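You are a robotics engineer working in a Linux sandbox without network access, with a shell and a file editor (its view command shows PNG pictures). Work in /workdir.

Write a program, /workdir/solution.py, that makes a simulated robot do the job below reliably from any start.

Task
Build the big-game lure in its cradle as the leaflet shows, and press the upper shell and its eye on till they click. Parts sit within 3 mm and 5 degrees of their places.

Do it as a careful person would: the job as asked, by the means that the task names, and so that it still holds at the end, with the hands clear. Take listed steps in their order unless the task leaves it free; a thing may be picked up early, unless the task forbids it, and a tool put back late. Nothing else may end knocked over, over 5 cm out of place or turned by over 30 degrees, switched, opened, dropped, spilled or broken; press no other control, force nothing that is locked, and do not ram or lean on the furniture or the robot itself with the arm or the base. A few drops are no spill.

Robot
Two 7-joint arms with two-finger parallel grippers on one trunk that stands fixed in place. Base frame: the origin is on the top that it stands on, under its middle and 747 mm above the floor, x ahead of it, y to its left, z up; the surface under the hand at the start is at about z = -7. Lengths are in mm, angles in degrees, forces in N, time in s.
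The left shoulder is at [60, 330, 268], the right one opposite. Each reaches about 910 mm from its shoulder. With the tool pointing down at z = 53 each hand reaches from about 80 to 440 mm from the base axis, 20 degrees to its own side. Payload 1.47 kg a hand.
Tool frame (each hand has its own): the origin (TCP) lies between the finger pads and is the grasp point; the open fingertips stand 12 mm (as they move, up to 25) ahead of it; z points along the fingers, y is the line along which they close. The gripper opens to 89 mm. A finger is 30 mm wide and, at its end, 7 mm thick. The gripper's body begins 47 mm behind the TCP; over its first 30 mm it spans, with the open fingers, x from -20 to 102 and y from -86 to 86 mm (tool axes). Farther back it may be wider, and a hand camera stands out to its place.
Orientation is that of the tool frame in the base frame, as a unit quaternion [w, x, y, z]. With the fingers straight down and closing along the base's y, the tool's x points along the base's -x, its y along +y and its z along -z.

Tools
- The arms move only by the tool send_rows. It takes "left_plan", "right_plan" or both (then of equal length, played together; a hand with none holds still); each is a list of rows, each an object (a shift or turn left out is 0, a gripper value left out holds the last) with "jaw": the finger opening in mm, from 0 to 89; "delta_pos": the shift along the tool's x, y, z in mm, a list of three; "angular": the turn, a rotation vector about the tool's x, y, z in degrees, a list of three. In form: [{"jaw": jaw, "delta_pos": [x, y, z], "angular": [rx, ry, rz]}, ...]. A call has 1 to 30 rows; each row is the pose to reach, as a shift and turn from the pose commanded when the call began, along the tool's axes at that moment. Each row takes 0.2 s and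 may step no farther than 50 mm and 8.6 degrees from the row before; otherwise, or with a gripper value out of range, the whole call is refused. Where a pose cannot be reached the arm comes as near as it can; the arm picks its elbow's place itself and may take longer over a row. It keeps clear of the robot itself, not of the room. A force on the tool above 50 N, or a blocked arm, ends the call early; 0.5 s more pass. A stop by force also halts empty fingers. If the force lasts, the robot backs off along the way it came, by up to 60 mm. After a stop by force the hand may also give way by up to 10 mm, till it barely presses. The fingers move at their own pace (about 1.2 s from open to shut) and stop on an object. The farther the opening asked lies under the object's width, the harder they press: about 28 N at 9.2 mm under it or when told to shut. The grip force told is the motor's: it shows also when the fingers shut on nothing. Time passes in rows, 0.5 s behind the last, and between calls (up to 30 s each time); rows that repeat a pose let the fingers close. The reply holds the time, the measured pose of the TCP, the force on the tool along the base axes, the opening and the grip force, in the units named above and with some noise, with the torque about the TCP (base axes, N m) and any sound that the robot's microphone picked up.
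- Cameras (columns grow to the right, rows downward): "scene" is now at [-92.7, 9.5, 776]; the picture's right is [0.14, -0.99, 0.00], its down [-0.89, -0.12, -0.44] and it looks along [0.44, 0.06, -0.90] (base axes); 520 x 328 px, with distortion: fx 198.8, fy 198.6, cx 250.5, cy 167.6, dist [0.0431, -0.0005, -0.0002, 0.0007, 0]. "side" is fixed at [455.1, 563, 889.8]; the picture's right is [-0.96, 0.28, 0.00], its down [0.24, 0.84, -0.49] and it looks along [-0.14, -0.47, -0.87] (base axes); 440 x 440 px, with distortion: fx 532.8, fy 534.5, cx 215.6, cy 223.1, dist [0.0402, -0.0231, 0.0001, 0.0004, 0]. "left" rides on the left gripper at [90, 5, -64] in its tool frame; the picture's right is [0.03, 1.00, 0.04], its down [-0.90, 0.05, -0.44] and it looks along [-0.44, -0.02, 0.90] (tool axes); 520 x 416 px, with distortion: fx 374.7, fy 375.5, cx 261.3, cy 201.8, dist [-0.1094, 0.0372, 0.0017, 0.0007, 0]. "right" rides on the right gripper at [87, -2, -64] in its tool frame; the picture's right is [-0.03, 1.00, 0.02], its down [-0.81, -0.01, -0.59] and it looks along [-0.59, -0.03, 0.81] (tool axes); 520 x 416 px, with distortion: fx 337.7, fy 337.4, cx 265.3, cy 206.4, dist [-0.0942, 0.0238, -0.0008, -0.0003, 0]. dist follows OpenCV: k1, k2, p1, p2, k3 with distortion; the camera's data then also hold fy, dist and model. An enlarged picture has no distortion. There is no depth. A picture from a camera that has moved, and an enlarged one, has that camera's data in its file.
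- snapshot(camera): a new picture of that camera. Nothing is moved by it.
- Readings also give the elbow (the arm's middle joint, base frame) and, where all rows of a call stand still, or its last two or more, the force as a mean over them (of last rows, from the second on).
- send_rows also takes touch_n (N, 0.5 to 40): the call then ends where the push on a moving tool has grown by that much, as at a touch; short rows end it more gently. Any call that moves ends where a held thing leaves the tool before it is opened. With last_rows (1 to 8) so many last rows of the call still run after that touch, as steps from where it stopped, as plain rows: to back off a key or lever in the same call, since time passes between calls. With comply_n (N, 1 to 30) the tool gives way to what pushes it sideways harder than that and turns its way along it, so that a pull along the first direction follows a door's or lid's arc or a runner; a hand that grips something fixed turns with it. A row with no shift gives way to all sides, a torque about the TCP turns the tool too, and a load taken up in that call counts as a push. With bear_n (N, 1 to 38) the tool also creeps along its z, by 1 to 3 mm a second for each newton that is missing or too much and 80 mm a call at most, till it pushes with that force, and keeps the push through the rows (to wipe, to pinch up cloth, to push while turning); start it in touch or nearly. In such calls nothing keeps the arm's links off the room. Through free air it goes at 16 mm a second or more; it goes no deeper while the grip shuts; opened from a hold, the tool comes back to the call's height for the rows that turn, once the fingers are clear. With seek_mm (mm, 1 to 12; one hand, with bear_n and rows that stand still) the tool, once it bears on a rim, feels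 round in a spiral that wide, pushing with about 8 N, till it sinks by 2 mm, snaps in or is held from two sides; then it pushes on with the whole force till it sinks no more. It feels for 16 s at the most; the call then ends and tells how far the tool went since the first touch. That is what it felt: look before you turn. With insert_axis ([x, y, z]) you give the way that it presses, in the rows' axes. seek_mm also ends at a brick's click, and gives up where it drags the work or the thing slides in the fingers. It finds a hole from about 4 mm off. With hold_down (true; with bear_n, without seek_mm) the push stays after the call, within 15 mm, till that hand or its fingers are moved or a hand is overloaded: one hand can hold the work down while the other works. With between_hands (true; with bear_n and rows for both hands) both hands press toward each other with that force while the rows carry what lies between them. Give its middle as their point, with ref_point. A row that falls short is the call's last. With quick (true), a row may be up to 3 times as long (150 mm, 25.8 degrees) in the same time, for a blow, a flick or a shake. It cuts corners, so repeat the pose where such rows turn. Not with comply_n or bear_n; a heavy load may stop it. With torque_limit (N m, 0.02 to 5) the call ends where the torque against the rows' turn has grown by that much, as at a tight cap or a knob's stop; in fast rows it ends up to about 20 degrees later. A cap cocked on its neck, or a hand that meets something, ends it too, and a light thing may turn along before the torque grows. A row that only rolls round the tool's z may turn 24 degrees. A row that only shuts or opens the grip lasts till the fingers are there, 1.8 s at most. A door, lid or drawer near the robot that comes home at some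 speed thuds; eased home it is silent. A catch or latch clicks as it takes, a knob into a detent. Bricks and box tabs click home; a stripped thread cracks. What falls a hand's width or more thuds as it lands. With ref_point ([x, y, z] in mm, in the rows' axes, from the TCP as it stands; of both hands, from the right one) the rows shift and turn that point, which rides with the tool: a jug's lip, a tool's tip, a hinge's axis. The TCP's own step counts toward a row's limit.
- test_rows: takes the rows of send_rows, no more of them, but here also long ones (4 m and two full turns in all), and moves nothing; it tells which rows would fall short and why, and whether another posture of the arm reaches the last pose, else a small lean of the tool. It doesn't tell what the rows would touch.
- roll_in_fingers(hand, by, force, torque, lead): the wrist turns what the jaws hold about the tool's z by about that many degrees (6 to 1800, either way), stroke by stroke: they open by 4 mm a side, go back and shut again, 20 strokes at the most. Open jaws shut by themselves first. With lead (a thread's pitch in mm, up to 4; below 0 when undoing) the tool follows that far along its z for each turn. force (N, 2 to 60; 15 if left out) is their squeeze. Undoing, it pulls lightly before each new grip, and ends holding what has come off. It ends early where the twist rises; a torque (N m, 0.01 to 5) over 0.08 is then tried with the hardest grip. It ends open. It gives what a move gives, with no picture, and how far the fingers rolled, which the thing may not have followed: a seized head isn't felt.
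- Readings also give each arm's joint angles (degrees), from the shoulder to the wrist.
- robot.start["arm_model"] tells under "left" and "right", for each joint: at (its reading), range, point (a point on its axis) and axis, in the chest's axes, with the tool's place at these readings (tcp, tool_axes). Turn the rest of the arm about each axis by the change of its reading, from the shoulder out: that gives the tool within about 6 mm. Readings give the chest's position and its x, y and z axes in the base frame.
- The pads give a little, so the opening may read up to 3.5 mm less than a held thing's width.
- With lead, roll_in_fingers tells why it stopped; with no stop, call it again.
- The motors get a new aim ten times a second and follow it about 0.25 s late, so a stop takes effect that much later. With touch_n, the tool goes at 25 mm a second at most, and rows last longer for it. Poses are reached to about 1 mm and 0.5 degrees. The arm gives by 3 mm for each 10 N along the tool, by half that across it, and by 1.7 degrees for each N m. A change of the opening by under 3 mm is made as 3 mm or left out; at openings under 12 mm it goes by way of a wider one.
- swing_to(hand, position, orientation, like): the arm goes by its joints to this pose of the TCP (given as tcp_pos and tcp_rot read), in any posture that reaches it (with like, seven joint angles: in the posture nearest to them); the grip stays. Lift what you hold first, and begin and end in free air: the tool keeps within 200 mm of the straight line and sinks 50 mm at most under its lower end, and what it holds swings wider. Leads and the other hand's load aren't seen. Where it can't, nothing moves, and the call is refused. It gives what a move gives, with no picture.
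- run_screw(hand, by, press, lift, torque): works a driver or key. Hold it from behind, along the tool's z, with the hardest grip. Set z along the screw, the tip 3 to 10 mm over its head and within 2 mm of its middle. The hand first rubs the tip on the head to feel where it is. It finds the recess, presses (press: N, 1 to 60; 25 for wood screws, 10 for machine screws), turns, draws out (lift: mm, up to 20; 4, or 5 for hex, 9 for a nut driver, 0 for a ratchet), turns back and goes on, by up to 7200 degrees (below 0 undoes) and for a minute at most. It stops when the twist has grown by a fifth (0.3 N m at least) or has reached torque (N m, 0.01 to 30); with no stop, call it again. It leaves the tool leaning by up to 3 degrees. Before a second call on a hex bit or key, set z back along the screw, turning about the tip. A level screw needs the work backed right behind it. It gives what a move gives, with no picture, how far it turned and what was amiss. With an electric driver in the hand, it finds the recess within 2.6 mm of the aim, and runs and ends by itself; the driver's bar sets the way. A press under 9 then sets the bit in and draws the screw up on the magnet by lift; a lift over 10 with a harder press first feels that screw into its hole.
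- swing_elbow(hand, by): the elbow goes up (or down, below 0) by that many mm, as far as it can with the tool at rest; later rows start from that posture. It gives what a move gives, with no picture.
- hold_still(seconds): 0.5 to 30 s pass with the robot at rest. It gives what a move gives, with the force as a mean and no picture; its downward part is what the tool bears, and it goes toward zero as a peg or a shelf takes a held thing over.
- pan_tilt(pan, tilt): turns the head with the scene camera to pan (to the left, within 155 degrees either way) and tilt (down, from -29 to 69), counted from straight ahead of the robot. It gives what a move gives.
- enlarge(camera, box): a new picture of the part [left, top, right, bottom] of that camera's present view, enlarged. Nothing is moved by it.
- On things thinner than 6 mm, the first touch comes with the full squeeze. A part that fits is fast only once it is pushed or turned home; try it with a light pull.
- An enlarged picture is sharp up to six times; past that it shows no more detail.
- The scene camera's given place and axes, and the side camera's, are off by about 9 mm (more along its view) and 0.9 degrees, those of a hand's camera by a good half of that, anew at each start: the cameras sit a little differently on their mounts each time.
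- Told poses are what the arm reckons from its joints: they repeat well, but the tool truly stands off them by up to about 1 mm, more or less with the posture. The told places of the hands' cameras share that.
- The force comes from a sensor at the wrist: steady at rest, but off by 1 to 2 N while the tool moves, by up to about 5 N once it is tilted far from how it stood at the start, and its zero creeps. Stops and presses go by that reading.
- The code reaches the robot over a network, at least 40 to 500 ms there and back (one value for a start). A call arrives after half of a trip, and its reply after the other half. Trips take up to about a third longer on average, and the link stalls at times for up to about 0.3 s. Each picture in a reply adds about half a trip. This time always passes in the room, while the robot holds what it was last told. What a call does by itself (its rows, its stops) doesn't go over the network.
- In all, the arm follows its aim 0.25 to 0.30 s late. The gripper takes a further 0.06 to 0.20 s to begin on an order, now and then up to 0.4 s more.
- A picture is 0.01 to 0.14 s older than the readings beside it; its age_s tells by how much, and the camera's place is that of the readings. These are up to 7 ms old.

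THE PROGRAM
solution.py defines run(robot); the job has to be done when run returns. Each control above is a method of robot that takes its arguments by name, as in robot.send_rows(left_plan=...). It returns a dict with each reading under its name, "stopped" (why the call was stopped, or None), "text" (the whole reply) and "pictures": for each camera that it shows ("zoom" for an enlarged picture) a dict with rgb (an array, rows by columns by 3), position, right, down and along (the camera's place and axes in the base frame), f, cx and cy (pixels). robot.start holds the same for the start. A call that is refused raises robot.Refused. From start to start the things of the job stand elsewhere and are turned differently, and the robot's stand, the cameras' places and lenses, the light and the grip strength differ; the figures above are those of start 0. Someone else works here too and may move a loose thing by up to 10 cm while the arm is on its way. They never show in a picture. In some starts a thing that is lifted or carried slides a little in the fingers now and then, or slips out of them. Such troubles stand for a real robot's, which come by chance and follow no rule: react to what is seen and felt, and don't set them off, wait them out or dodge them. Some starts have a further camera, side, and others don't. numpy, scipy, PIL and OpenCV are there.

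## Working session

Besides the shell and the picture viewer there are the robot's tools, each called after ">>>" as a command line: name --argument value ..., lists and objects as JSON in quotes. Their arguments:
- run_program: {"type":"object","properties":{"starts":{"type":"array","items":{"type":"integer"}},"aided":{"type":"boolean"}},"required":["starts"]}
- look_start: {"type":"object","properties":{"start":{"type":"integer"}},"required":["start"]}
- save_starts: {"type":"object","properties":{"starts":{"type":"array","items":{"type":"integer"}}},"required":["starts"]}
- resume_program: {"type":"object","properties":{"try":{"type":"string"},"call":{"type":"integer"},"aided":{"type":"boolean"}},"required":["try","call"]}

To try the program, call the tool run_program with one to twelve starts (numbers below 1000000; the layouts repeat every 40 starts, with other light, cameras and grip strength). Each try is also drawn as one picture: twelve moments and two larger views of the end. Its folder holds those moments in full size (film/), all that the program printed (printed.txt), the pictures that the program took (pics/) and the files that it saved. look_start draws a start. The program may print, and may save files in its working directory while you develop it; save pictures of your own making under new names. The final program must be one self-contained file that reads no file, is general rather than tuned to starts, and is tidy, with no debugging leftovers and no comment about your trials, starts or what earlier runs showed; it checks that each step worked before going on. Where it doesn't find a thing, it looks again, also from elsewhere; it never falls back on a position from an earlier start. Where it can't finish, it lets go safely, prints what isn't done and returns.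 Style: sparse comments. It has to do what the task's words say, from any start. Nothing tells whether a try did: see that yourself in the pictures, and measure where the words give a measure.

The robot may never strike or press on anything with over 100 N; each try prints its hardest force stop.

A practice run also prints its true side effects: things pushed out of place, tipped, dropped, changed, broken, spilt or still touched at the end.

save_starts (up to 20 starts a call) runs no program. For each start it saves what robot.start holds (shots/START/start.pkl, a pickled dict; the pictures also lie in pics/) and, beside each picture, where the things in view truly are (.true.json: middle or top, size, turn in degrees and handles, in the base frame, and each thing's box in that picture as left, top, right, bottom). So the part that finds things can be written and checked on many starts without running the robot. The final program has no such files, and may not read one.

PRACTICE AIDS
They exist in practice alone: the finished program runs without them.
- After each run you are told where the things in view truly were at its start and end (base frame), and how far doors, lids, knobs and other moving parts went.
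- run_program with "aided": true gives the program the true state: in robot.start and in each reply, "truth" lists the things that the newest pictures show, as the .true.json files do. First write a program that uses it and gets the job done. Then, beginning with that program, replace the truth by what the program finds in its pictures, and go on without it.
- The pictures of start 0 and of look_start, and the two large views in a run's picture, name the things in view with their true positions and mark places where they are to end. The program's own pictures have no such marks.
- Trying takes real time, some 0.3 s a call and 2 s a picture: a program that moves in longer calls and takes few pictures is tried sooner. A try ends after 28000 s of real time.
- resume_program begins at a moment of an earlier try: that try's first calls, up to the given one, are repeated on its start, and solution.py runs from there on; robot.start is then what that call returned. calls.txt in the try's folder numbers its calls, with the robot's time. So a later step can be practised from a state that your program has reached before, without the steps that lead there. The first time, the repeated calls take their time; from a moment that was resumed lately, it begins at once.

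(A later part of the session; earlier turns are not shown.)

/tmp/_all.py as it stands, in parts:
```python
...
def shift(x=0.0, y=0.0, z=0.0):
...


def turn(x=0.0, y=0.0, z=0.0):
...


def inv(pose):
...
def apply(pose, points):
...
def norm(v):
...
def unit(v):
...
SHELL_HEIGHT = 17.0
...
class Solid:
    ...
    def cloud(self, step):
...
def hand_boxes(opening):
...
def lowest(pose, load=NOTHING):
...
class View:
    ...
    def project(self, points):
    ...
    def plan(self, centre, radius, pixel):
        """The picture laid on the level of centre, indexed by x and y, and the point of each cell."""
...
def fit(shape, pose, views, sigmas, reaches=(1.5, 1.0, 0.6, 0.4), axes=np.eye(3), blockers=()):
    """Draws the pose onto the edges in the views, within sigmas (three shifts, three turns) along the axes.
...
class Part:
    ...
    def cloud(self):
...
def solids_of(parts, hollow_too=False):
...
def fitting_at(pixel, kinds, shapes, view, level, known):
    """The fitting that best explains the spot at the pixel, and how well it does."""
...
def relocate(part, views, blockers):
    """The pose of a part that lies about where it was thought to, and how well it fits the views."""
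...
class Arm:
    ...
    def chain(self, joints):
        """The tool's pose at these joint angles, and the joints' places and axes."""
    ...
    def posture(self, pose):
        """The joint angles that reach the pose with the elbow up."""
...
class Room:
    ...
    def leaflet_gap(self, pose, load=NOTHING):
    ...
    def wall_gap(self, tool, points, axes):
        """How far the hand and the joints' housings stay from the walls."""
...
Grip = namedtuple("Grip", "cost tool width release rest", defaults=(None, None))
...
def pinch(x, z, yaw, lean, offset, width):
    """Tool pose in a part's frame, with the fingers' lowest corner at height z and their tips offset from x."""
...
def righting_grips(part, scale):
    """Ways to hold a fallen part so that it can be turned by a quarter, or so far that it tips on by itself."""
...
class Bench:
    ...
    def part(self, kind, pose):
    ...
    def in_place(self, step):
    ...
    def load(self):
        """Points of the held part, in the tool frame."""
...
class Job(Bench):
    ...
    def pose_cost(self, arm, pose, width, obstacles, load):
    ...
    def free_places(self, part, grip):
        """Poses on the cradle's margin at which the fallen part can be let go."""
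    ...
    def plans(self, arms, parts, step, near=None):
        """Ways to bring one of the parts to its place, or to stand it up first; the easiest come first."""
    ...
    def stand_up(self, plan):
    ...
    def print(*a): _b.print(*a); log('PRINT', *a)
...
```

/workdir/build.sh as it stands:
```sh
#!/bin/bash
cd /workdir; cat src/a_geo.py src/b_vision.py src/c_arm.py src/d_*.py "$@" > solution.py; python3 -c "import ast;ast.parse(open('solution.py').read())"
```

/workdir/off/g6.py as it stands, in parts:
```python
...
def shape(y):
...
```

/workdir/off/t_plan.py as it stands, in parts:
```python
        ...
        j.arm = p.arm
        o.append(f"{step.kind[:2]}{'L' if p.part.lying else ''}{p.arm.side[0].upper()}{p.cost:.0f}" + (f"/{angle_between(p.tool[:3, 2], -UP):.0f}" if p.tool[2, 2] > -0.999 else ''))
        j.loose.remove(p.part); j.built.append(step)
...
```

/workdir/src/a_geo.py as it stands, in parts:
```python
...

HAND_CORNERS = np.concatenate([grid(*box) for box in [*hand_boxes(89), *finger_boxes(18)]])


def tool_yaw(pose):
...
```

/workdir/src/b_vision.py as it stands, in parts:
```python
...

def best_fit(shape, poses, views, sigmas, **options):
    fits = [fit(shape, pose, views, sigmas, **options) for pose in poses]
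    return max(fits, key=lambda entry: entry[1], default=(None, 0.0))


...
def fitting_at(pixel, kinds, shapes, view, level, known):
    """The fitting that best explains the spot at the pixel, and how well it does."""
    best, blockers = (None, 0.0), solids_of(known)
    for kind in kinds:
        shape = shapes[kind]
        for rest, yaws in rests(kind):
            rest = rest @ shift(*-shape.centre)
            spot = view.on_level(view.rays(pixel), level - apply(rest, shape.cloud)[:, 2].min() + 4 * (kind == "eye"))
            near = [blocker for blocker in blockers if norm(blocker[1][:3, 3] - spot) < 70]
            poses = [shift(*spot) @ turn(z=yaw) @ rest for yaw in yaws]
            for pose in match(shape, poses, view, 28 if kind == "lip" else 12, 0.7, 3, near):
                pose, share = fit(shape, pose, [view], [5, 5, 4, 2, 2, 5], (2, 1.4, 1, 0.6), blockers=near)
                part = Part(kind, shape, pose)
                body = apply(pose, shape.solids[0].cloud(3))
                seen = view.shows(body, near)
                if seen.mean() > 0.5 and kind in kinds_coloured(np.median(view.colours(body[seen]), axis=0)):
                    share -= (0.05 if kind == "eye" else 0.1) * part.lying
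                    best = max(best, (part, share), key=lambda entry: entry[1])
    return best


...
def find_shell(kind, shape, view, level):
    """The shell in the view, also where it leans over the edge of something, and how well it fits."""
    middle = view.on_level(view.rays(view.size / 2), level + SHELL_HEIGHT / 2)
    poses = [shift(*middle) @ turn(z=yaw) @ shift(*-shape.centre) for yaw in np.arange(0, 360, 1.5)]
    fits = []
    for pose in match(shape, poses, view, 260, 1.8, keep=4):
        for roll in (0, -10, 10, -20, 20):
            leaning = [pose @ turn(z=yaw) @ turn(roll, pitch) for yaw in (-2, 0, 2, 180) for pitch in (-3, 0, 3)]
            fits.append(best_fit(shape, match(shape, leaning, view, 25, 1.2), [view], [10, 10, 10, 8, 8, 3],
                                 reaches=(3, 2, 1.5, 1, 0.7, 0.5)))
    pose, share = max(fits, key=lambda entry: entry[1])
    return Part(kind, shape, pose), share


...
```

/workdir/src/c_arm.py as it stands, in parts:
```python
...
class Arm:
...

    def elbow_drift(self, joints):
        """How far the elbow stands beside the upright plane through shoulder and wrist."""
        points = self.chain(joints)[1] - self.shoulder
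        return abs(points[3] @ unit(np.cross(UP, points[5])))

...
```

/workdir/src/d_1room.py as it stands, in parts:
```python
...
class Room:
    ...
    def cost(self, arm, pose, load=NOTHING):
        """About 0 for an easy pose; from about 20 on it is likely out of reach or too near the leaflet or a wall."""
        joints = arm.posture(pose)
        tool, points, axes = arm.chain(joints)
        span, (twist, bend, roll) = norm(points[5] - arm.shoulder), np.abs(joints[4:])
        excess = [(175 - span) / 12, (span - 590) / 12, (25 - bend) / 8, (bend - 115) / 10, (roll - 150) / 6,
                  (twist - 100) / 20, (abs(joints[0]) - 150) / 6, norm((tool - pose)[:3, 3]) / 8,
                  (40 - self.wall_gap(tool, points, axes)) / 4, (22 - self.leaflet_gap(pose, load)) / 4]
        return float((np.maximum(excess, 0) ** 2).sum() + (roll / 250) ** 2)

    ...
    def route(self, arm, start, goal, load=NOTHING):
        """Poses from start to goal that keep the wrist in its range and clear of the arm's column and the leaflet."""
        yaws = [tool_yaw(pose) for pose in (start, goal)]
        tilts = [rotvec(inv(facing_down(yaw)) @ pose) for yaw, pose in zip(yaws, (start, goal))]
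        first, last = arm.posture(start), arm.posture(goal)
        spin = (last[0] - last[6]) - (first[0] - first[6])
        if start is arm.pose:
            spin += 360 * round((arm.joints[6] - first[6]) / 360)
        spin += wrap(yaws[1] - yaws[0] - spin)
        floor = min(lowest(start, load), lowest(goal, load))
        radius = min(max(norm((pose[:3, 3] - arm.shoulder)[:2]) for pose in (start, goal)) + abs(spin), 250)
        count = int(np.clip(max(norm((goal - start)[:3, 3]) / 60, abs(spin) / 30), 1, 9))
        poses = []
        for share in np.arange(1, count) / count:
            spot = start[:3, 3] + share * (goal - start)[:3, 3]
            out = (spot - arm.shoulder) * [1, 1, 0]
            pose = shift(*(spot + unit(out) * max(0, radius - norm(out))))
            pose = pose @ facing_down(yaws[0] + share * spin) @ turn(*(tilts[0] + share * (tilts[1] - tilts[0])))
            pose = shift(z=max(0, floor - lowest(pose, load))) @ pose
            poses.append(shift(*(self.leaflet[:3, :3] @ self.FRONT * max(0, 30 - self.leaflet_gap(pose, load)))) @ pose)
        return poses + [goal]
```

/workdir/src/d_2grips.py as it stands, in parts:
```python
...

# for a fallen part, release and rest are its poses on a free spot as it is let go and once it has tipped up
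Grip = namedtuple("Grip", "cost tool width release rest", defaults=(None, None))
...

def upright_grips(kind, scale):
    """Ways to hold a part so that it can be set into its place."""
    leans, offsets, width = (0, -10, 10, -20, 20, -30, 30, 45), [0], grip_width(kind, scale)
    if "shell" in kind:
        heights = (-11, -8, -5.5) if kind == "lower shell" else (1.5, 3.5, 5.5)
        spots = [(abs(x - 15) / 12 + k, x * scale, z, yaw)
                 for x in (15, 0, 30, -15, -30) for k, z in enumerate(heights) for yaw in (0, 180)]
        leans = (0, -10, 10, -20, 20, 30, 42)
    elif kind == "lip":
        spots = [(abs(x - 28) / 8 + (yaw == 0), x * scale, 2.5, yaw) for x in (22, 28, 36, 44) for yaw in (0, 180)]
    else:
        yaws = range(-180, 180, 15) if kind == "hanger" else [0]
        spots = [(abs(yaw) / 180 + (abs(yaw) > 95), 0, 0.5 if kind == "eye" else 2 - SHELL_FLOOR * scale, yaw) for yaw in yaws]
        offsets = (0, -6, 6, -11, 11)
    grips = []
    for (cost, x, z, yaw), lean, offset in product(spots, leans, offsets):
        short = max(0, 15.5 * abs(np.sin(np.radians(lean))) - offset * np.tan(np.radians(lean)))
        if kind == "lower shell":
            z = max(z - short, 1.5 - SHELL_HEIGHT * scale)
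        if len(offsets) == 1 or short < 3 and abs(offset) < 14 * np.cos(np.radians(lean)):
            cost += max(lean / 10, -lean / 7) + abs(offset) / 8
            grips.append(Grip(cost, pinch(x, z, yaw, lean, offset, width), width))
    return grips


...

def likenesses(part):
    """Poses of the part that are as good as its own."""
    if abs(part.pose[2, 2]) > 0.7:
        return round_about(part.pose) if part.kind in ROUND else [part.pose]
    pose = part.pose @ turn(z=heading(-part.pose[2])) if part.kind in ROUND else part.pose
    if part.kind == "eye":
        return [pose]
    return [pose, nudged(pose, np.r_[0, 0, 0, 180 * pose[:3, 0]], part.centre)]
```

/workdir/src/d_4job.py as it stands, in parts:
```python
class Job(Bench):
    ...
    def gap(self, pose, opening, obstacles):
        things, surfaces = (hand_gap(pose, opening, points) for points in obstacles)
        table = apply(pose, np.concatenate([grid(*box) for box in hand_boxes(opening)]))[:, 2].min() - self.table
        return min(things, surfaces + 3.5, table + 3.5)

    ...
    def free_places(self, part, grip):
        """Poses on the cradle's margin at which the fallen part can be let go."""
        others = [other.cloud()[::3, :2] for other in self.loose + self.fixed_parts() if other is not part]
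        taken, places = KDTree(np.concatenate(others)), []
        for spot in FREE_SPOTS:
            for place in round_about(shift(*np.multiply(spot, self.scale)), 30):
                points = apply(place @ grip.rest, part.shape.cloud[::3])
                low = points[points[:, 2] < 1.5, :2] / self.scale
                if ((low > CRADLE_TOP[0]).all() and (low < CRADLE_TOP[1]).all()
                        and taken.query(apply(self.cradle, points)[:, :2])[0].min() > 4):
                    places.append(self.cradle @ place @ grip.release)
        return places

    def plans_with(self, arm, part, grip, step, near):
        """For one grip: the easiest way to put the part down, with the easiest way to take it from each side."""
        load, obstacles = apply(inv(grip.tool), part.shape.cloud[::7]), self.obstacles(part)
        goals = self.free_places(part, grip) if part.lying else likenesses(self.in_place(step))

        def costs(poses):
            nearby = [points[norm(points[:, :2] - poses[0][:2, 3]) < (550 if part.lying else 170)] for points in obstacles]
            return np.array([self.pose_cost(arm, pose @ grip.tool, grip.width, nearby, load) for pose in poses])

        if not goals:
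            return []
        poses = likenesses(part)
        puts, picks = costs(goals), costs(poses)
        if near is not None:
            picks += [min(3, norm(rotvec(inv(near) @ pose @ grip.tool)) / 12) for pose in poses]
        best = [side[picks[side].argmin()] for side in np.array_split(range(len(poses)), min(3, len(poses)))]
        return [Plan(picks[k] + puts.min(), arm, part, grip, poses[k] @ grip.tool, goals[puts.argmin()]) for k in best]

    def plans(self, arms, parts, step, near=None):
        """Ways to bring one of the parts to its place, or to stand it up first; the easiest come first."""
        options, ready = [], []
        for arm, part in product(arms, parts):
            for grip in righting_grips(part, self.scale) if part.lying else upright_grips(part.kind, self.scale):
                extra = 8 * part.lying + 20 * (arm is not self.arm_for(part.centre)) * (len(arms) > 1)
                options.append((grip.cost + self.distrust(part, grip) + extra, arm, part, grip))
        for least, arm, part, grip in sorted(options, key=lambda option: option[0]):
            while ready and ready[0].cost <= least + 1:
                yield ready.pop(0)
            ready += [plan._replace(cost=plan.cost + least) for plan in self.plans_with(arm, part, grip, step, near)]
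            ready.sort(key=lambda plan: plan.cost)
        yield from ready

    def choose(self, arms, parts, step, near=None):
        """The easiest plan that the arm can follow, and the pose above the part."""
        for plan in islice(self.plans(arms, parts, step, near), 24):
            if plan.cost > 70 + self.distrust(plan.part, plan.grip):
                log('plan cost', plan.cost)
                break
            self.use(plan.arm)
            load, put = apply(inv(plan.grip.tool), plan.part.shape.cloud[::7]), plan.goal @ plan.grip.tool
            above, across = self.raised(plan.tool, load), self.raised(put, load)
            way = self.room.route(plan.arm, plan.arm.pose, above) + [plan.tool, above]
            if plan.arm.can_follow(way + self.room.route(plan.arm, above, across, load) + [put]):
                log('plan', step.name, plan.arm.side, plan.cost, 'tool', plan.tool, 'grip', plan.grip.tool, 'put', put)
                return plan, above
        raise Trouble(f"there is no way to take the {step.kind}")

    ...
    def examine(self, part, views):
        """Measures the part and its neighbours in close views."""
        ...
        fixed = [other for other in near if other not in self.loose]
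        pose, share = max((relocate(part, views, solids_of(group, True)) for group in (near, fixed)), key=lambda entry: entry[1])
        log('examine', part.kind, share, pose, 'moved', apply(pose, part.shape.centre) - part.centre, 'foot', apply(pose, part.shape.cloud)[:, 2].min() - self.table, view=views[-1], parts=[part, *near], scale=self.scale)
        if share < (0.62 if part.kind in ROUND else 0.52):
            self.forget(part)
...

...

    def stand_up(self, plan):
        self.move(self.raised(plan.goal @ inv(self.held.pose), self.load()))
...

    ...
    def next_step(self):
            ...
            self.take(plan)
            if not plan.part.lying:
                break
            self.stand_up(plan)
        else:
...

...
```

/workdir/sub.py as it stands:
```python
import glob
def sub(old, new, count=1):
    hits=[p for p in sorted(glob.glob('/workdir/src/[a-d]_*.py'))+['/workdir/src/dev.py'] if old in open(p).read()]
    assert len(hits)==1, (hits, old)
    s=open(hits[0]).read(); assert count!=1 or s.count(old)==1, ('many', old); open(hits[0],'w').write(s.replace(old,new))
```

View /workdir/v/show.png

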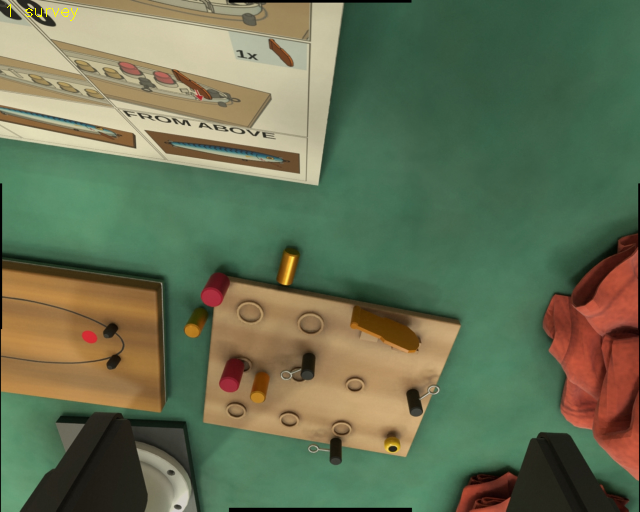

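```bash
cd /workdir && cat > /tmp/e.py <<'EOF'
from sub import sub
sub('''    def elbow_drift(self, joints):''', '''    def column_gap(self, tool, points, _):
        """How much nearer the hand could come to the arm's own column, and the wrist to the shoulder."""
        local = apply(inv(tool), np.linspace(self.shoulder * [1, 1, 0], self.shoulder, 12))[:, None]
        hand = norm(local - np.clip(local, HAND_BOXES[..., 0], HAND_BOXES[..., 1])).min()
        return min(hand - 70, norm(points[5] - self.shoulder) - 102)

    def elbow_drift(self, joints):''')
sub('''

HAND_CORNERS = np''', '''
HAND_BOXES = hand_boxes(30)
HAND_CORNERS = np''')
sub('''        excess = [(175 - span) / 12, (span - 590) / 12, (25 - bend) / 8, (bend - 115) / 10, (roll - 150) / 6,
                  (twist - 100) / 20, (abs(joints[0]) - 150) / 6, norm((tool - pose)[:3, 3]) / 8,
                  (40 - self.wall_gap(tool, points, axes)) / 4, (22 - self.leaflet_gap(pose, load)) / 4]''',
'''        excess = [(175 - span) / 18, (span - 590) / 12, (25 - bend) / 8, (bend - 115) / 10, (roll - 150) / 6,
                  (twist - 100) / 20, (abs(joints[0]) - 150) / 6, norm((tool - pose)[:3, 3]) / 8,
                  (25 - arm.column_gap(tool, points, axes)) / 5, (40 - self.wall_gap(tool, points, axes)) / 4,
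                  (22 - self.leaflet_gap(pose, load)) / 4]''')
sub('''            pose = shift(z=max(0, floor - lowest(pose, load))) @ pose
''', '''            pose = shift(z=max(0, floor - lowest(pose, load))) @ pose
            outward = (shift(*(unit(out) * more)) @ pose for more in range(0, 150, 15))
            pose = next((pose for pose in outward if arm.column_gap(*arm.chain(arm.posture(pose))) > 40), pose)
''')
sub('''def likenesses(part):''', '''def shifting_grips(part):
    """Ways to hold a part that is hard to get at, just to move it to a free spot as it lies."""
    up = likenesses(part)[0][2, :3]
    rest = max((np.eye(4), turn(x=180), turn(x=90), turn(x=-90), turn(y=90)), key=lambda pose: pose[2, :3] @ up)
    corners = apply(rest, np.concatenate([solid.corners for solid in part.shape.solids]))
    size = np.ptp(corners, axis=0)
    rest = shift(*-(corners.min(0) + size * [0.5, 0.5, 0])) @ rest
    grips = []
    for yaw, lean, offset in product((0, 180, 90, -90), (0, -20, 20, 40), (0, -7, 7, -12, 12)):
        width, z = size[0 if yaw % 180 else 1], size[2] / 8
        apt = width > 10 and not (yaw % 180 and (part.kind == "hanger" or abs(up[2]) > 0.7))
        if apt and z + edge_rise(lean, offset) < 0.42 * size[2] and abs(offset) < 14 * np.cos(np.radians(lean)):
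            cost = 15 + abs(lean) / 10 + abs(offset) / 8 + (yaw % 180 > 0)
            grips.append(Grip(cost, inv(rest) @ pinch(0, z, yaw, lean, offset, width), width, rest, rest))
    return grips


def grips_for(part, scale):
    grips = righting_grips(part, scale) if part.lying else upright_grips(part.kind, scale)
    return grips if part.shape.large else grips + shifting_grips(part)


def likenesses(part):''')
sub('''def upright_grips(kind, scale):''', '''def edge_rise(lean, offset):
    """How far above their lowest corner the ends of fingers that pinch so pass the part's middle."""
    return max(0, 15.5 * abs(np.sin(np.radians(lean))) - offset * np.tan(np.radians(lean)))


def upright_grips(kind, scale):''')
sub('''        short = max(0, 15.5 * abs(np.sin(np.radians(lean))) - offset * np.tan(np.radians(lean)))
        if kind == "lower shell":
            z = max(z - short, 1.5 - SHELL_HEIGHT * scale)
        if len(offsets) == 1 or short < 3 and''', '''        if kind == "lower shell":
            z = max(z - edge_rise(lean, offset), 1.5 - SHELL_HEIGHT * scale)
        if len(offsets) == 1 or edge_rise(lean, offset) < 3 and''')
sub('''# for a fallen part, release and rest are its poses on a free spot as it is let go and once it has tipped up''',
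    '''# for a part that goes to a free spot first, release and rest are its poses there as it is let go and afterwards''')
sub('''            for grip in righting_grips(part, self.scale) if part.lying else upright_grips(part.kind, self.scale):''',
    '''            for grip in grips_for(part, self.scale):''')
sub('''        return min(things, surfaces + 3.5, table + 3.5)''', '''        return min(things, 3.5 + min(surfaces, table), 5.5 + 3 * min(surfaces, table))''')
sub('''        goals = self.free_places(part, grip) if part.lying else likenesses(self.in_place(step))

        def costs(poses):
            nearby = [points[norm(points[:, :2] - poses[0][:2, 3]) < (550 if part.lying else 170)] for points in obstacles]
            return np.array([self.pose_cost(arm, pose @ grip.tool, grip.width, nearby, load) for pose in poses])

        if not goals:
            return []
        poses = likenesses(part)
        puts, picks = costs(goals), costs(poses)
''', '''
        def costs(poses, held=grip):
            tools = [pose @ held.tool for pose in poses]
            return np.array([self.pose_cost(arm, tool, held.width, obstacles, load) for tool in tools])

        poses = likenesses(part)
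        picks = costs(poses)
        if picks.min() > 70:
            return []
        goals = likenesses(self.in_place(step)) if grip.rest is None else self.free_places(part, grip)
        if not goals:
            return []
        puts = costs(goals)
        if part.lying and grip.rest is grip.release:
            easiest = puts.argsort()[:20]
            goals, later = [goals[k] for k in easiest], [held for held in righting_grips(part, self.scale) if not held.cost]
            puts = puts[easiest] + [min((costs(likenesses(self.part(part.kind, goal)), held).min() for held in later), default=0) for goal in goals]
''')
sub('''            if not plan.part.lying:
                break
            self.stand_up(plan)''', '''            if plan.grip.rest is None:
                break
            self.put_aside(plan)''')
sub('''    def stand_up(self, plan):''', '''    def put_aside(self, plan):''')
sub('''islice(self.plans(arms, parts, step, near), 24)''', '''islice(self.plans(arms, parts, step, near), 60)''')
sub('''"""Poses on the cradle's margin at which the fallen part can be let go."""''', '''"""Poses on the cradle's margin at which the part can be let go."""''')
sub('''or to stand it up first; the easiest''', '''or to a free spot first; the easiest''')
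EOF
python3 /tmp/e.py && ./build.sh src/dev.py && sed -i "s/{'L' if p.part.lying else ''}{p.arm/{'L' if p.part.lying else ''}{'S' if p.grip.rest is not None and p.grip.rest is p.grip.release else ''}{p.arm/" off/t_plan.py && (python3 off/t_plan.py $(seq 0 19) > /tmp/p1 2>&1 & python3 off/t_plan.py $(seq 20 39) > /tmp/p2 2>&1; wait; cat /tmp/p1 /tmp/p2)
```

```text
0 loL1 weR2 weR2/10 weR5/20 raR0 raLSR29 haR0 haR1 haR1 liR2 upL0 eyR2/10 30s
1 loL0 weR0 weR2/10 weLR14/20 raR0 raR0 haR0 haR2 haR3 liR2 upL11/20 eyR1 6s
2 loL7/20 weR0 weR1 weR2/10 raR2/10 raR3/10 haR1 haR7 haR5/20 liR2/10 upL0 eyR6/30 12s
3 loL0 weR0 weR1 weR5/20 raR1/10 raR6/30 haR0 haR2 haR4/10 liR1/10 upL1 eyR5/20 8s
4 loL14/20 weR0 weR0 weR0 raR1 raR0 haR0 haR2 haR2 liR1 upL0 eyR1 3s
5 loL0 weR2/10 weR2/10 weR6/30 raR5/20 raR7/20 haR0 haR2 haR3/10 liR1 upL0 eyR6/20 11s
6 loL6/20 weR1 weR2/10 weR4/20 raR0 raR0 haR0 haR2 haR0 liR1/10 upL1 eyR2/10 8s
7 loL5/20 weR0 weR0 weR0 raR0 raR0 haR0 haR2 haR2 liR1 upL2/10 eyR1 3s
8 loL9/20 weR0 weR0 weR3/10 raR0 raR0 haR1 haR2 haR2/10 liR1 upL0 eyR2/10 5s
9 loL2 weR0 weR2 weR3/10 raR0 raR0 haR1 haR2 haR3 liR1/10 upL1 eyR1 5s
10 loL0 weR0 weR0 weR6/20 raR0 raR0 haR0 haR2 haR1 liR1 upL1 eyR2/10 4s
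11 loL0 weR0 weR1 weR5/20 raR0 raR2/10 haR2/10 haR6/10 - liR3/10 upL1 eyR6/20 7s
12 loL0 weR0 weR2/10 weR2/10 raR0 raR3/10 haR0 haR3 haR6/20 liR1 upL5/20 eyR2/10 7s
13 loL4/10 weR0 weR1 weR0 raR0 raR0 haR0 haR2 haR0 liR0 upL0 eyR1/10 3s
14 loL5/20 weR0 weR1 weR2 raR0 raR0 haR0 haR2 haR0 liR2/10 upL0 eyR1 3s
15 loL0 weR0 weR0 weR0 raR0 raR0 haR0 haR2 haR1 liR0 upL1 eyR2/10 3s
16 loL0 weR0 weR0 weR0 raR0 raR0 haR0 haR5/20 haR3/10 liR0 upL1/10 eyR2/10 6s
17 loL6/20 weR0 weR1 weLR24/30 raR0 raR1/10 haR0 haR4 haR7/20 liR2/10 upL2/10 eyR2/10 8s
18 loL4/10 weR1 weR1 weR3/10 raR2/10 raR2/10 haR0 haR3 haR7/20 liR1/10 upL0 eyR5/20 10s
19 loL0 weR2/10 weR2/10 weR5/10 raR0 raR0 haR0 haR4 haR7/20 liR2/10 upL2/10 eyR1 11s
20 loL7/20 weR0 weR1 weLR24 raR0 raR0 haR0 haR2 haR1 liR1/10 upL2 eyR1 3s
21 loL3/10 weR0 weR1 weR2 raR0 raR0 haR0 haR4 - liR2/10 upL1 eyR2/10 4s
22 loL9/20 weR0 weR2/10 weR2/10 raR0 raR0 haR0 haR2 haR1 liR1 upL0 eyR1 6s
23 loL1 weR0 weR0 weR1 raR0 raR0 haR0 haR2 haR1 liR1 upL6/30 eyR1 3s
24 loL1 weR0 weR0 weR0 raR0 raR0 haR1 haR4 haR2/10 liR0 upL4/20 eyR1 5s
25 loL0 weR1 weR3/10 weLR25 raR1 raR2/10 haR3/10 haR6/10 haR0 liR4/20 upL0 eyR2/10 13s
26 loL13/30 weR0 weR2/10 weR3/10 raR0 raR0 haR2/10 haR6/30 haR7/30 liR1 upL1 eyR4/20 12s
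27 loL11/30 weR0 weR0 weR1 raR0 raR0 haR0 haR6/20 haR2/10 liR0 upL1 eyR1/10 9s
28 loL9/30 weR0 weR0 weR0 raR0 raR0 haR1 haR2 haR0 liR0 upL1 eyR1/10 4s
29 loL8/30 weR0 weR1 weR1 raR0 raR0 haR0 haR2 haR2/10 liR1 upL0 eyR1 4s
30 loL0 weR0 weR1 weR3 raR0 raR1 haR0 haR7/10 haR5/20 liR1/10 upL1 eyR2/10 10s
31 loL2 weR0 weR3/10 weR5/20 raR1/10 raR13/30 haR2/10 haR9/10 haR3/10 liR2/10 upL1 eyR6/20 13s
32 loL0 weR0 weR4/10 weR5/20 raR2 raR6/20 haR0 haR2 haR8/30 liR0 upL2 eyR2/10 8s
33 loL0 weR0 weR5/20 weLSR31 raR0 raR0 haR1 haR10/30 haR3/10 liR1 upL1 eyR5/20 32s
34 loL4/20 weR0 weR0 weR2/10 raR0 raLSR27 haR0 haR2 haR0 liR1 upL0 eyR1 22s
35 loL2 weR0 weR2/10 weLR10/30 raLR14/10 raLR14/30 haR0 haR3 haR2/10 liR0 upL0 eyR3/10 10s
36 loL0 weR0 weR1 weR2/10 raR0 raR1 haR0 haR2 haR2/10 liR1 upL2/10 eyR5/20 5s
37 loL2/10 weR0 weR2/10 weR2/10 raR0 raR0 haR1 haR4 haR3/10 liR1 upL0 eyR2/10 8s
38 loL0 weR0 weR1 weR2/10 raR2/10 raLR14/30 haR0 haR3 haR2 liR2 upL2 eyR2/10 7s
39 loL0 weR0 weR5/10 weR6/20 raR0 raR1/10 haR1 haR2 haR2/10 liR1/10 upL0 eyR2/10 9s
```

```bash
cd /workdir && python3 - <<'EOF'
import json
for s in (11,21):
  print(s)
  for t in json.load(open(f'/workdir/shots/{s}/pics/000_scene.true.json'))['things']:
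    if any(k in t['name'] for k in ('hanger','lip','eye','fittings','cradle')): print(' ',t['name'], t['centre'], t['yaw'], t.get('tilt'), t['foot_top_z'], t['size'] if 'board' in t['name'] else '')
EOF
```

```text
11
  lure cradle [262.0, 3.0, 9.0] 172.0 0 [-6.0, 25.0] 
  hook hanger [274.0, -308.0, 15.0] -111.0 0 [3.0, 26.0] 
  hook hanger [259.0, -346.0, 15.0] 90.0 0 [3.0, 26.0] 
  diving lip [284.0, -354.0, 19.0] -117.0 7 [0.0, 39.0] 
  lure eye [193.0, -370.0, 15.0] -101.0 0 [12.0, 19.0] 
21
  lure cradle [213.0, 43.0, 7.0] 178.0 0 [-9.0, 22.0] 
  hook hanger [355.0, -192.0, 12.0] 154.0 0 [0.0, 23.0] 
  hook hanger [335.0, -324.0, 12.0] 147.0 0 [0.0, 23.0] 
  diving lip [378.0, -291.0, 17.0] -80.0 0 [0.0, 33.0] 
  lure eye [276.0, -343.0, 12.0] -125.0 0 [9.0, 16.0] 
  lure fittings board [318.0, -252.0, 1.0] -82.0 0 [-9.0, 11.0] [215.0, 159.0, 20.0]
```

```bash
cd /workdir && cat > /tmp/e.py <<'EOF'
from sub import sub
sub('''        pose, share = max((relocate(part, views, solids_of(group, True)) for group in (near, fixed)), key=lambda entry: entry[1])
''', '''        pose, share = surest(relocate(part, views, solids_of(group, True)) for group in (near, fixed))
        if share < 0.8 and not part.shape.large:
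            pixel, level = views[-1].project(part.centre), part.cloud()[:, 2].min()
            fallen, _ = fitting_at(pixel, [part.kind], self.shapes, views[-1], level, near)
            if fallen:
                pose, share = surest([(pose, share), relocate(fallen, views, solids_of(near, True))])
''')
sub('''def best_fit(shape, poses, views, sigmas, **options):
    fits = [fit(shape, pose, views, sigmas, **options) for pose in poses]
    return max(fits, key=lambda entry: entry[1], default=(None, 0.0))
''', '''def surest(fits):
    return max(fits, key=lambda entry: entry[1], default=(None, 0.0))


def best_fit(shape, poses, views, sigmas, **options):
    return surest(fit(shape, pose, views, sigmas, **options) for pose in poses)
''')
sub('''best = max(best, (part, share), key=lambda entry: entry[1])''', '''best = surest([best, (part, share)])''')
sub('''    pose, share = max(fits, key=lambda entry: entry[1])
    return Part''', '''    pose, share = surest(fits)
    return Part''')
EOF
python3 /tmp/e.py && ./build.sh src/dev.py
```

```text
(no output)
```

>>> run_program --starts '[25,28,31,35,33,2,0]' --aided true

```text
start 25: the program ran to its end; ended at 1054 s after 698 calls; force stops 0; side effects: none; picture: runs/019_start25/film.png
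truly, at the start (base frame, mm): lure cradle middle [254.0, -244.0, 8.0], turned -97.0 degrees; lower lure shell middle [336.0, 63.0, 13.0], turned -84.0 degrees; brass weight middle [322.0, -500.0, -2.0], turned 76.0 degrees; brass weight middle [270.0, -423.0, 5.0], turned -110.0 degrees; brass weight middle [210.0, -476.0, 13.0], turned -82.0 degrees; lure rattle middle [308.0, -444.0, 13.0], turned 71.0 degrees; lure rattle middle [224.0, -452.0, 16.0], turned 108.0 degrees; hook hanger middle [207.0, -622.0, 12.0], turned -43.0 degrees; hook hanger middle [229.0, -509.0, 12.0], turned 119.0 degrees; hook hanger middle [133.0, -535.0, 12.0], turned 84.0 degrees; diving lip middle [279.0, -581.0, 17.0], turned -110.0 degrees; upper lure shell middle [243.0, 96.0, 10.0], turned -101.0 degrees; lure eye middle [142.0, -601.0, 11.0], turned -100.0 degrees; folded orange t-shirt middle [-23.0, -767.0, 22.0], turned -96.0 degrees; folded orange t-shirt middle [-13.0, -764.0, 1.0], turned -98.0 degrees; orange t-shirt middle [249.0, -812.0, 23.0], its own corners (two of the hem, then the upper outer ends) [[244.0, -891.0, -8.0], [244.0, -818.0, -8.0], [353.0, -774.0, -8.0], [166.0, -857.0, -8.0]], the middle of its top edge [281.0, -731.0, -4.0], 21% lying open
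truly, at the end (base frame, mm): lure cradle middle [254.0, -244.0, 8.0], turned -97.0 degrees; lower lure shell middle [263.0, -246.0, 26.0], turned -97.0 degrees; brass weight middle [249.0, -241.0, 29.0], turned 18.0 degrees; brass weight middle [262.0, -192.0, 29.0], turned -52.0 degrees; brass weight middle [255.0, -216.0, 29.0], turned -64.0 degrees; lure rattle middle [274.0, -262.0, 29.0], turned 75.0 degrees; lure rattle middle [267.0, -293.0, 29.0], turned -112.0 degrees; hook hanger middle [276.0, -138.0, 28.0], turned 82.0 degrees; hook hanger middle [233.0, -272.0, 28.0], turned 173.0 degrees; hook hanger middle [249.0, -354.0, 28.0], turned -97.0 degrees; diving lip middle [225.0, -328.0, 30.0], turned -147.0 degrees; upper lure shell middle [263.0, -246.0, 42.0], turned -97.0 degrees; lure eye middle [255.0, -331.0, 53.0], turned 22.0 degrees; lure fittings board middle [212.0, -530.0, 0.0], turned -100.0 degrees; orange t-shirt middle [249.0, -812.0, 23.0], its own corners (two of the hem, then the upper outer ends) [[244.0, -891.0, -8.0], [244.0, -818.0, -8.0], [353.0, -774.0, -8.0], [166.0, -857.0, -8.0]], the middle of its top edge [281.0, -731.0, -4.0], 21% lying open; lure body board middle [282.0, 82.0, -5.0], turned -101.0 degrees
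solution.py:1577: UserWarning: Gimbal lock detected. Setting third angle to zero since it is not possible to uniquely determine all angles.
  log('plan', step.name, plan.arm.side, plan.cost, 'tool', plan.tool, 'grip', plan.grip.tool, 'put', put)
Trying again: row 1 steps farther than a row can; nothing moved.
Trying again: row 1 steps farther than a row can; nothing moved.
The lure is built.

start 28: the program ran to its end; ended at 698 s after 541 calls; force stops 0; side effects: none; picture: runs/019_start28/film.png
truly, at the start (base frame, mm): lure cradle middle [281.0, -13.0, 9.0], turned -153.0 degrees; lower lure shell middle [206.0, 325.0, 15.0], turned 87.0 degrees; brass weight middle [263.0, -141.0, 6.0], turned 30.0 degrees; brass weight middle [335.0, -229.0, 14.0], turned -134.0 degrees; brass weight middle [335.0, -182.0, 14.0], turned 160.0 degrees; lure rattle middle [373.0, -167.0, 14.0], turned 79.0 degrees; lure rattle middle [299.0, -135.0, 6.0], turned -73.0 degrees; hook hanger middle [340.0, -286.0, 13.0], turned 130.0 degrees; hook hanger middle [372.0, -120.0, 5.0], turned 60.0 degrees; hook hanger middle [335.0, -352.0, 5.0], turned -127.0 degrees; diving lip middle [378.0, -286.0, 18.0], turned -83.0 degrees; upper lure shell middle [330.0, 323.0, 13.0], turned 39.0 degrees; lure eye middle [275.0, -324.0, 12.0], turned -83.0 degrees; orange t-shirt middle [430.0, -512.0, 24.0], its own corners (two of the hem, then the upper outer ends) [[445.0, -590.0, -6.0], [426.0, -520.0, -6.0], [521.0, -451.0, -7.0], [361.0, -577.0, -7.0]], the middle of its top edge [441.0, -427.0, -3.0], 21% lying open; lure leaflet middle [583.0, 67.0, 125.0], turned -86.0 degrees; folded orange t-shirt middle [155.0, -536.0, 24.0], turned -81.0 degrees
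truly, at the end (base frame, mm): lure cradle middle [281.0, -13.0, 9.0], turned -153.0 degrees; lower lure shell middle [285.0, -20.0, 27.0], turned -152.0 degrees; brass weight middle [281.0, -7.0, 30.0], turned 9.0 degrees; brass weight middle [328.0, 10.0, 30.0], turned -115.0 degrees; brass weight middle [305.0, 2.0, 30.0], turned 151.0 degrees; lure rattle middle [250.0, -51.0, 30.0], turned 96.0 degrees; lure rattle middle [279.0, -38.0, 30.0], turned -58.0 degrees; hook hanger middle [191.0, -70.0, 29.0], turned -152.0 degrees; hook hanger middle [380.0, 29.0, 29.0], turned 26.0 degrees; hook hanger middle [247.0, -11.0, 29.0], turned 118.0 degrees; diving lip middle [199.0, -35.0, 31.0], turned 156.0 degrees; upper lure shell middle [285.0, -20.0, 42.0], turned -152.0 degrees; lure eye middle [212.0, -62.0, 53.0], turned -115.0 degrees; folded orange t-shirt middle [155.0, -536.0, 24.0], turned -81.0 degrees; lure body board middle [244.0, 321.0, -3.0], turned -78.0 degrees; orange t-shirt middle [430.0, -512.0, 24.0], its own corners (two of the hem, then the upper outer ends) [[445.0, -590.0, -6.0], [426.0, -520.0, -6.0], [521.0, -451.0, -7.0], [361.0, -577.0, -7.0]], the middle of its top edge [441.0, -427.0, -3.0], 21% lying open
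The lure is built.

start 31: the program ran to its end; ended at 1058 s after 753 calls; force stops 0; side effects: none; picture: runs/019_start31/film.png
truly, at the start (base frame, mm): lure cradle middle [226.0, -94.0, 11.0], turned 157.0 degrees; lower lure shell middle [247.0, 195.0, 16.0], turned 83.0 degrees; brass weight middle [245.0, -376.0, 18.0], turned 64.0 degrees; brass weight middle [177.0, -236.0, 8.0], turned 175.0 degrees; brass weight middle [311.0, -264.0, 18.0], turned -169.0 degrees; lure rattle middle [279.0, -313.0, 18.0], turned -34.0 degrees; lure rattle middle [159.0, -293.0, 18.0], turned -125.0 degrees; hook hanger middle [243.0, -308.0, 17.0], turned 172.0 degrees; hook hanger middle [243.0, -337.0, 17.0], turned 134.0 degrees; hook hanger middle [215.0, -424.0, 17.0], turned 44.0 degrees; diving lip middle [277.0, -410.0, 22.0], turned -97.0 degrees; upper lure shell middle [317.0, 143.0, 15.0], turned 70.0 degrees; lure eye middle [160.0, -423.0, 18.0], turned -97.0 degrees; lure leaflet middle [563.0, 8.0, 129.0], turned -113.0 degrees; folded orange t-shirt middle [-28.0, -576.0, 27.0], turned -100.0 degrees; orange t-shirt middle [240.0, -639.0, 28.0], its own corners (two of the hem, then the upper outer ends) [[230.0, -717.0, -3.0], [235.0, -645.0, -3.0], [346.0, -609.0, -3.0], [155.0, -678.0, -3.0]], the middle of its top edge [278.0, -561.0, 1.0], 21% lying open
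truly, at the end (base frame, mm): lure cradle middle [226.0, -94.0, 11.0], turned 157.0 degrees; lower lure shell middle [224.0, -102.0, 26.0], turned 158.0 degrees; brass weight middle [250.0, -102.0, 30.0], turned -130.0 degrees; brass weight middle [230.0, -92.0, 30.0], turned 149.0 degrees; brass weight middle [269.0, -113.0, 30.0], turned -139.0 degrees; lure rattle middle [207.0, -107.0, 30.0], turned 90.0 degrees; lure rattle middle [182.0, -94.0, 30.0], turned -9.0 degrees; hook hanger middle [136.0, -66.0, 29.0], turned 158.0 degrees; hook hanger middle [208.0, -71.0, 29.0], turned 67.0 degrees; hook hanger middle [312.0, -137.0, 29.0], turned -22.0 degrees; diving lip middle [164.0, -50.0, 30.0], turned 106.0 degrees; upper lure shell middle [224.0, -102.0, 40.0], turned 158.0 degrees; lure eye middle [153.0, -76.0, 50.0], turned 118.0 degrees; lure fittings board middle [225.0, -354.0, 6.0], turned -97.0 degrees; lure body board middle [296.0, 215.0, 0.0], turned -97.0 degrees; orange t-shirt middle [240.0, -639.0, 28.0], its own corners (two of the hem, then the upper outer ends) [[230.0, -717.0, -3.0], [235.0, -645.0, -3.0], [346.0, -609.0, -3.0], [155.0, -678.0, -3.0]], the middle of its top edge [278.0, -561.0, 1.0], 21% lying open
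Trying again: the left arm finds no place to look from.
Trying again: the left arm finds no place to look from.
The lure is built.

start 35: the program ran to its end; ended at 2292 s after 1332 calls; force stops 0; side effects: none; picture: runs/019_start35/film.png
truly, at the start (base frame, mm): lure cradle middle [258.0, -1.0, 16.0], turned -41.0 degrees; lower lure shell middle [307.0, 252.0, 21.0], turned -77.0 degrees; brass weight middle [330.0, -223.0, 16.0], turned 115.0 degrees; brass weight middle [383.0, -210.0, 22.0], turned 103.0 degrees; brass weight middle [259.0, -341.0, 22.0], turned 143.0 degrees; lure rattle middle [402.0, -297.0, 7.0], turned 84.0 degrees; lure rattle middle [399.0, -266.0, 8.0], turned 78.0 degrees; hook hanger middle [285.0, -167.0, 21.0], turned 86.0 degrees; hook hanger middle [383.0, -237.0, 21.0], turned 30.0 degrees; hook hanger middle [238.0, -258.0, 21.0], turned -147.0 degrees; diving lip middle [330.0, -314.0, 26.0], turned -96.0 degrees; upper lure shell middle [383.0, 275.0, 19.0], turned 86.0 degrees; lure eye middle [235.0, -328.0, 21.0], turned -99.0 degrees; lure leaflet middle [602.0, 72.0, 132.0], turned -93.0 degrees; lure fittings board middle [299.0, -265.0, 10.0], turned -99.0 degrees; orange t-shirt middle [333.0, -554.0, 31.0], its own corners (two of the hem, then the upper outer ends) [[330.0, -633.0, 1.0], [328.0, -561.0, 0.0], [436.0, -515.0, 0.0], [251.0, -601.0, 0.0]], the middle of its top edge [364.0, -473.0, 4.0], 21% lying open
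truly, at the end (base frame, mm): lure cradle middle [258.0, -1.0, 16.0], turned -41.0 degrees; lower lure shell middle [265.0, 4.0, 33.0], turned -41.0 degrees; brass weight middle [254.0, -5.0, 37.0], turned -118.0 degrees; brass weight middle [220.0, 32.0, 37.0], turned 59.0 degrees; brass weight middle [237.0, 13.0, 37.0], turned 55.0 degrees; lure rattle middle [284.0, 4.0, 37.0], turned -59.0 degrees; lure rattle middle [306.0, -19.0, 37.0], turned -151.0 degrees; hook hanger middle [346.0, -66.0, 36.0], turned -40.0 degrees; hook hanger middle [270.0, -35.0, 36.0], turned -131.0 degrees; hook hanger middle [183.0, 74.0, 36.0], turned 140.0 degrees; diving lip middle [346.0, -144.0, 14.0], turned 104.0 degrees; upper lure shell middle [383.0, 275.0, 19.0], turned 86.0 degrees; lure eye middle [235.0, -328.0, 21.0], turned -99.0 degrees; orange t-shirt middle [333.0, -554.0, 31.0], its own corners (two of the hem, then the upper outer ends) [[330.0, -633.0, 1.0], [328.0, -561.0, 0.0], [436.0, -515.0, 0.0], [251.0, -601.0, 0.0]], the middle of its top edge [364.0, -473.0, 4.0], 21% lying open; lure body board middle [359.0, 270.0, 3.0], turned -77.0 degrees; lure fittings board middle [299.0, -265.0, 10.0], turned -99.0 degrees
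Trying again: the part slipped out of the fingers.
Trying again: no lip is to be seen.
Trying again: no lip is to be seen.
Trying again: no lip is to be seen.
Trying again: no lip is to be seen.
Trying again: no lip is to be seen.
Giving up: no lip is to be seen.
Not done: lip, upper shell, eye.

start 33: the program ran to its end; ended at 1060 s after 664 calls; force stops 0; side effects: none; picture: runs/019_start33/film.png
truly, at the start (base frame, mm): lure cradle middle [293.0, -31.0, 12.0], turned -92.0 degrees; lower lure shell middle [373.0, 260.0, 17.0], turned -109.0 degrees; brass weight middle [335.0, -303.0, 18.0], turned -18.0 degrees; brass weight middle [318.0, -216.0, 2.0], turned -165.0 degrees; brass weight middle [206.0, -341.0, 18.0], turned 136.0 degrees; lure rattle middle [321.0, -440.0, 18.0], turned -168.0 degrees; lure rattle middle [309.0, -346.0, 18.0], turned 12.0 degrees; hook hanger middle [221.0, -236.0, 17.0], turned -10.0 degrees; hook hanger middle [242.0, -340.0, 17.0], turned -56.0 degrees; hook hanger middle [270.0, -415.0, 17.0], turned 149.0 degrees; diving lip middle [314.0, -396.0, 22.0], turned -97.0 degrees; upper lure shell middle [302.0, 315.0, 15.0], turned -124.0 degrees; lure eye middle [195.0, -413.0, 18.0], turned -95.0 degrees; lure leaflet middle [572.0, -37.0, 129.0], turned -92.0 degrees; orange t-shirt middle [292.0, -625.0, 28.0], its own corners (two of the hem, then the upper outer ends) [[288.0, -704.0, -3.0], [287.0, -631.0, -3.0], [395.0, -586.0, -3.0], [210.0, -671.0, -3.0]], the middle of its top edge [322.0, -544.0, 1.0], 21% lying open; folded orange t-shirt middle [19.0, -584.0, 27.0], turned -95.0 degrees
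truly, at the end (base frame, mm): lure cradle middle [293.0, -31.0, 12.0], turned -92.0 degrees; lower lure shell middle [301.0, -32.0, 28.0], turned -92.0 degrees; brass weight middle [296.0, 17.0, 31.0], turned 42.0 degrees; brass weight middle [289.0, -29.0, 31.0], turned 151.0 degrees; brass weight middle [292.0, -6.0, 31.0], turned -163.0 degrees; lure rattle middle [309.0, -75.0, 31.0], turned 157.0 degrees; lure rattle middle [313.0, -46.0, 31.0], turned 45.0 degrees; hook hanger middle [277.0, -58.0, 30.0], turned 178.0 degrees; hook hanger middle [305.0, 67.0, 30.0], turned 89.0 degrees; hook hanger middle [297.0, -130.0, 30.0], turned -92.0 degrees; diving lip middle [274.0, -108.0, 32.0], turned -142.0 degrees; upper lure shell middle [301.0, -32.0, 42.0], turned -92.0 degrees; lure eye middle [301.0, -109.0, 52.0], turned -138.0 degrees; orange t-shirt middle [292.0, -625.0, 28.0], its own corners (two of the hem, then the upper outer ends) [[288.0, -704.0, -3.0], [287.0, -631.0, -3.0], [395.0, -586.0, -3.0], [210.0, -671.0, -3.0]], the middle of its top edge [322.0, -544.0, 1.0], 21% lying open; lure body board middle [334.0, 294.0, 1.0], turned -108.0 degrees; lure fittings board middle [260.0, -340.0, 6.0], turned -95.0 degrees
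Trying again: the part slipped out of the fingers.
Trying again: the part slipped out of the fingers.
Trying again: the part slipped out of the fingers.
The lure is built.

start 2: the program ran to its end; ended at 806 s after 609 calls; force stops 0; side effects: none; picture: runs/019_start2/film.png
truly, at the start (base frame, mm): lure cradle middle [278.0, 3.0, 12.0], turned -102.0 degrees; lower lure shell middle [241.0, 323.0, 18.0], turned 99.0 degrees; brass weight middle [206.0, -177.0, 19.0], turned -58.0 degrees; brass weight middle [293.0, -200.0, 19.0], turned 12.0 degrees; brass weight middle [265.0, -197.0, 19.0], turned -142.0 degrees; lure rattle middle [199.0, -227.0, 19.0], turned -66.0 degrees; lure rattle middle [251.0, -384.0, 19.0], turned -149.0 degrees; hook hanger middle [269.0, -302.0, 17.0], turned 66.0 degrees; hook hanger middle [321.0, -376.0, 17.0], turned -93.0 degrees; hook hanger middle [216.0, -371.0, 17.0], turned 23.0 degrees; diving lip middle [300.0, -351.0, 22.0], turned -100.0 degrees; upper lure shell middle [387.0, 385.0, 14.0], turned 109.0 degrees; lure eye middle [186.0, -361.0, 18.0], turned -100.0 degrees; lure leaflet middle [567.0, 61.0, 130.0], turned -101.0 degrees; orange t-shirt middle [287.0, -575.0, 29.0], its own corners (two of the hem, then the upper outer ends) [[285.0, -654.0, -2.0], [282.0, -582.0, -2.0], [389.0, -535.0, -2.0], [206.0, -623.0, -2.0]], the middle of its top edge [316.0, -494.0, 2.0], 21% lying open; lure fittings board middle [255.0, -287.0, 7.0], turned -100.0 degrees
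truly, at the end (base frame, mm): lure cradle middle [278.0, 3.0, 12.0], turned -102.0 degrees; lower lure shell middle [286.0, 1.0, 28.0], turned -102.0 degrees; brass weight middle [275.0, 6.0, 31.0], turned -46.0 degrees; brass weight middle [289.0, 50.0, 31.0], turned 72.0 degrees; brass weight middle [282.0, 28.0, 31.0], turned -101.0 degrees; lure rattle middle [286.0, -41.0, 31.0], turned -30.0 degrees; lure rattle middle [295.0, -14.0, 31.0], turned -157.0 degrees; hook hanger middle [266.0, -93.0, 30.0], turned -102.0 degrees; hook hanger middle [258.0, -20.0, 30.0], turned 169.0 degrees; hook hanger middle [306.0, 95.0, 30.0], turned 79.0 degrees; diving lip middle [247.0, -68.0, 32.0], turned -150.0 degrees; upper lure shell middle [286.0, 1.0, 42.0], turned -102.0 degrees; lure eye middle [273.0, -74.0, 52.0], turned -102.0 degrees; orange t-shirt middle [287.0, -575.0, 29.0], its own corners (two of the hem, then the upper outer ends) [[285.0, -654.0, -2.0], [282.0, -582.0, -2.0], [389.0, -535.0, -2.0], [206.0, -623.0, -2.0]], the middle of its top edge [316.0, -494.0, 2.0], 21% lying open; lure body board middle [307.0, 327.0, 2.0], turned -75.0 degrees; lure fittings board middle [256.0, -287.0, 7.0], turned -100.0 degrees
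Trying again: the part slipped out of the fingers.
The lure is built.

start 0: the program ran to its end; ended at 864 s after 535 calls; force stops 0; side effects: none; picture: runs/019_start0/film.png
truly, at the start (base frame, mm): lure cradle middle [272.0, 32.0, 9.0], turned 127.0 degrees; lower lure shell middle [301.0, 335.0, 14.0], turned -110.0 degrees; brass weight middle [215.0, -185.0, 6.0], turned -118.0 degrees; brass weight middle [266.0, -243.0, 14.0], turned 98.0 degrees; brass weight middle [205.0, -342.0, 6.0], turned 151.0 degrees; lure rattle middle [340.0, -188.0, 14.0], turned 70.0 degrees; lure rattle middle [317.0, -127.0, 1.0], turned -20.0 degrees; hook hanger middle [394.0, -166.0, 13.0], turned 52.0 degrees; hook hanger middle [306.0, -249.0, 13.0], turned -52.0 degrees; hook hanger middle [212.0, -146.0, 4.0], turned -166.0 degrees; diving lip middle [373.0, -306.0, 18.0], turned -91.0 degrees; upper lure shell middle [402.0, 282.0, 12.0], turned -109.0 degrees; lure eye middle [248.0, -320.0, 13.0], turned -97.0 degrees; lure leaflet middle [580.0, 99.0, 125.0], turned -102.0 degrees; lure fittings board middle [310.0, -254.0, 2.0], turned -97.0 degrees; orange t-shirt middle [345.0, -545.0, 25.0], its own corners (two of the hem, then the upper outer ends) [[344.0, -624.0, -6.0], [340.0, -552.0, -6.0], [447.0, -504.0, -6.0], [264.0, -594.0, -6.0]], the middle of its top edge [374.0, -464.0, -2.0], 21% lying open
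truly, at the end (base frame, mm): lure cradle middle [272.0, 32.0, 9.0], turned 127.0 degrees; lower lure shell middle [267.0, 27.0, 25.0], turned 127.0 degrees; brass weight middle [290.0, 12.0, 28.0], turned 5.0 degrees; brass weight middle [302.0, -8.0, 28.0], turned 136.0 degrees; brass weight middle [278.0, 33.0, 28.0], turned 134.0 degrees; lure rattle middle [249.0, 30.0, 28.0], turned 64.0 degrees; lure rattle middle [233.0, 56.0, 28.0], turned 36.0 degrees; hook hanger middle [326.0, -53.0, 27.0], turned -53.0 degrees; hook hanger middle [269.0, 63.0, 27.0], turned 38.0 degrees; hook hanger middle [207.0, 107.0, 27.0], turned 127.0 degrees; diving lip middle [240.0, 106.0, 29.0], turned 76.0 degrees; upper lure shell middle [267.0, 27.0, 40.0], turned 127.0 degrees; lure eye middle [217.0, 88.0, 50.0], turned 9.0 degrees; orange t-shirt middle [345.0, -545.0, 25.0], its own corners (two of the hem, then the upper outer ends) [[344.0, -624.0, -6.0], [340.0, -552.0, -6.0], [447.0, -504.0, -6.0], [264.0, -594.0, -6.0]], the middle of its top edge [374.0, -464.0, -2.0], 21% lying open; lure body board middle [369.0, 294.0, -3.0], turned -93.0 degrees; lure fittings board middle [310.0, -254.0, 2.0], turned -97.0 degrees
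The lure is built.
```

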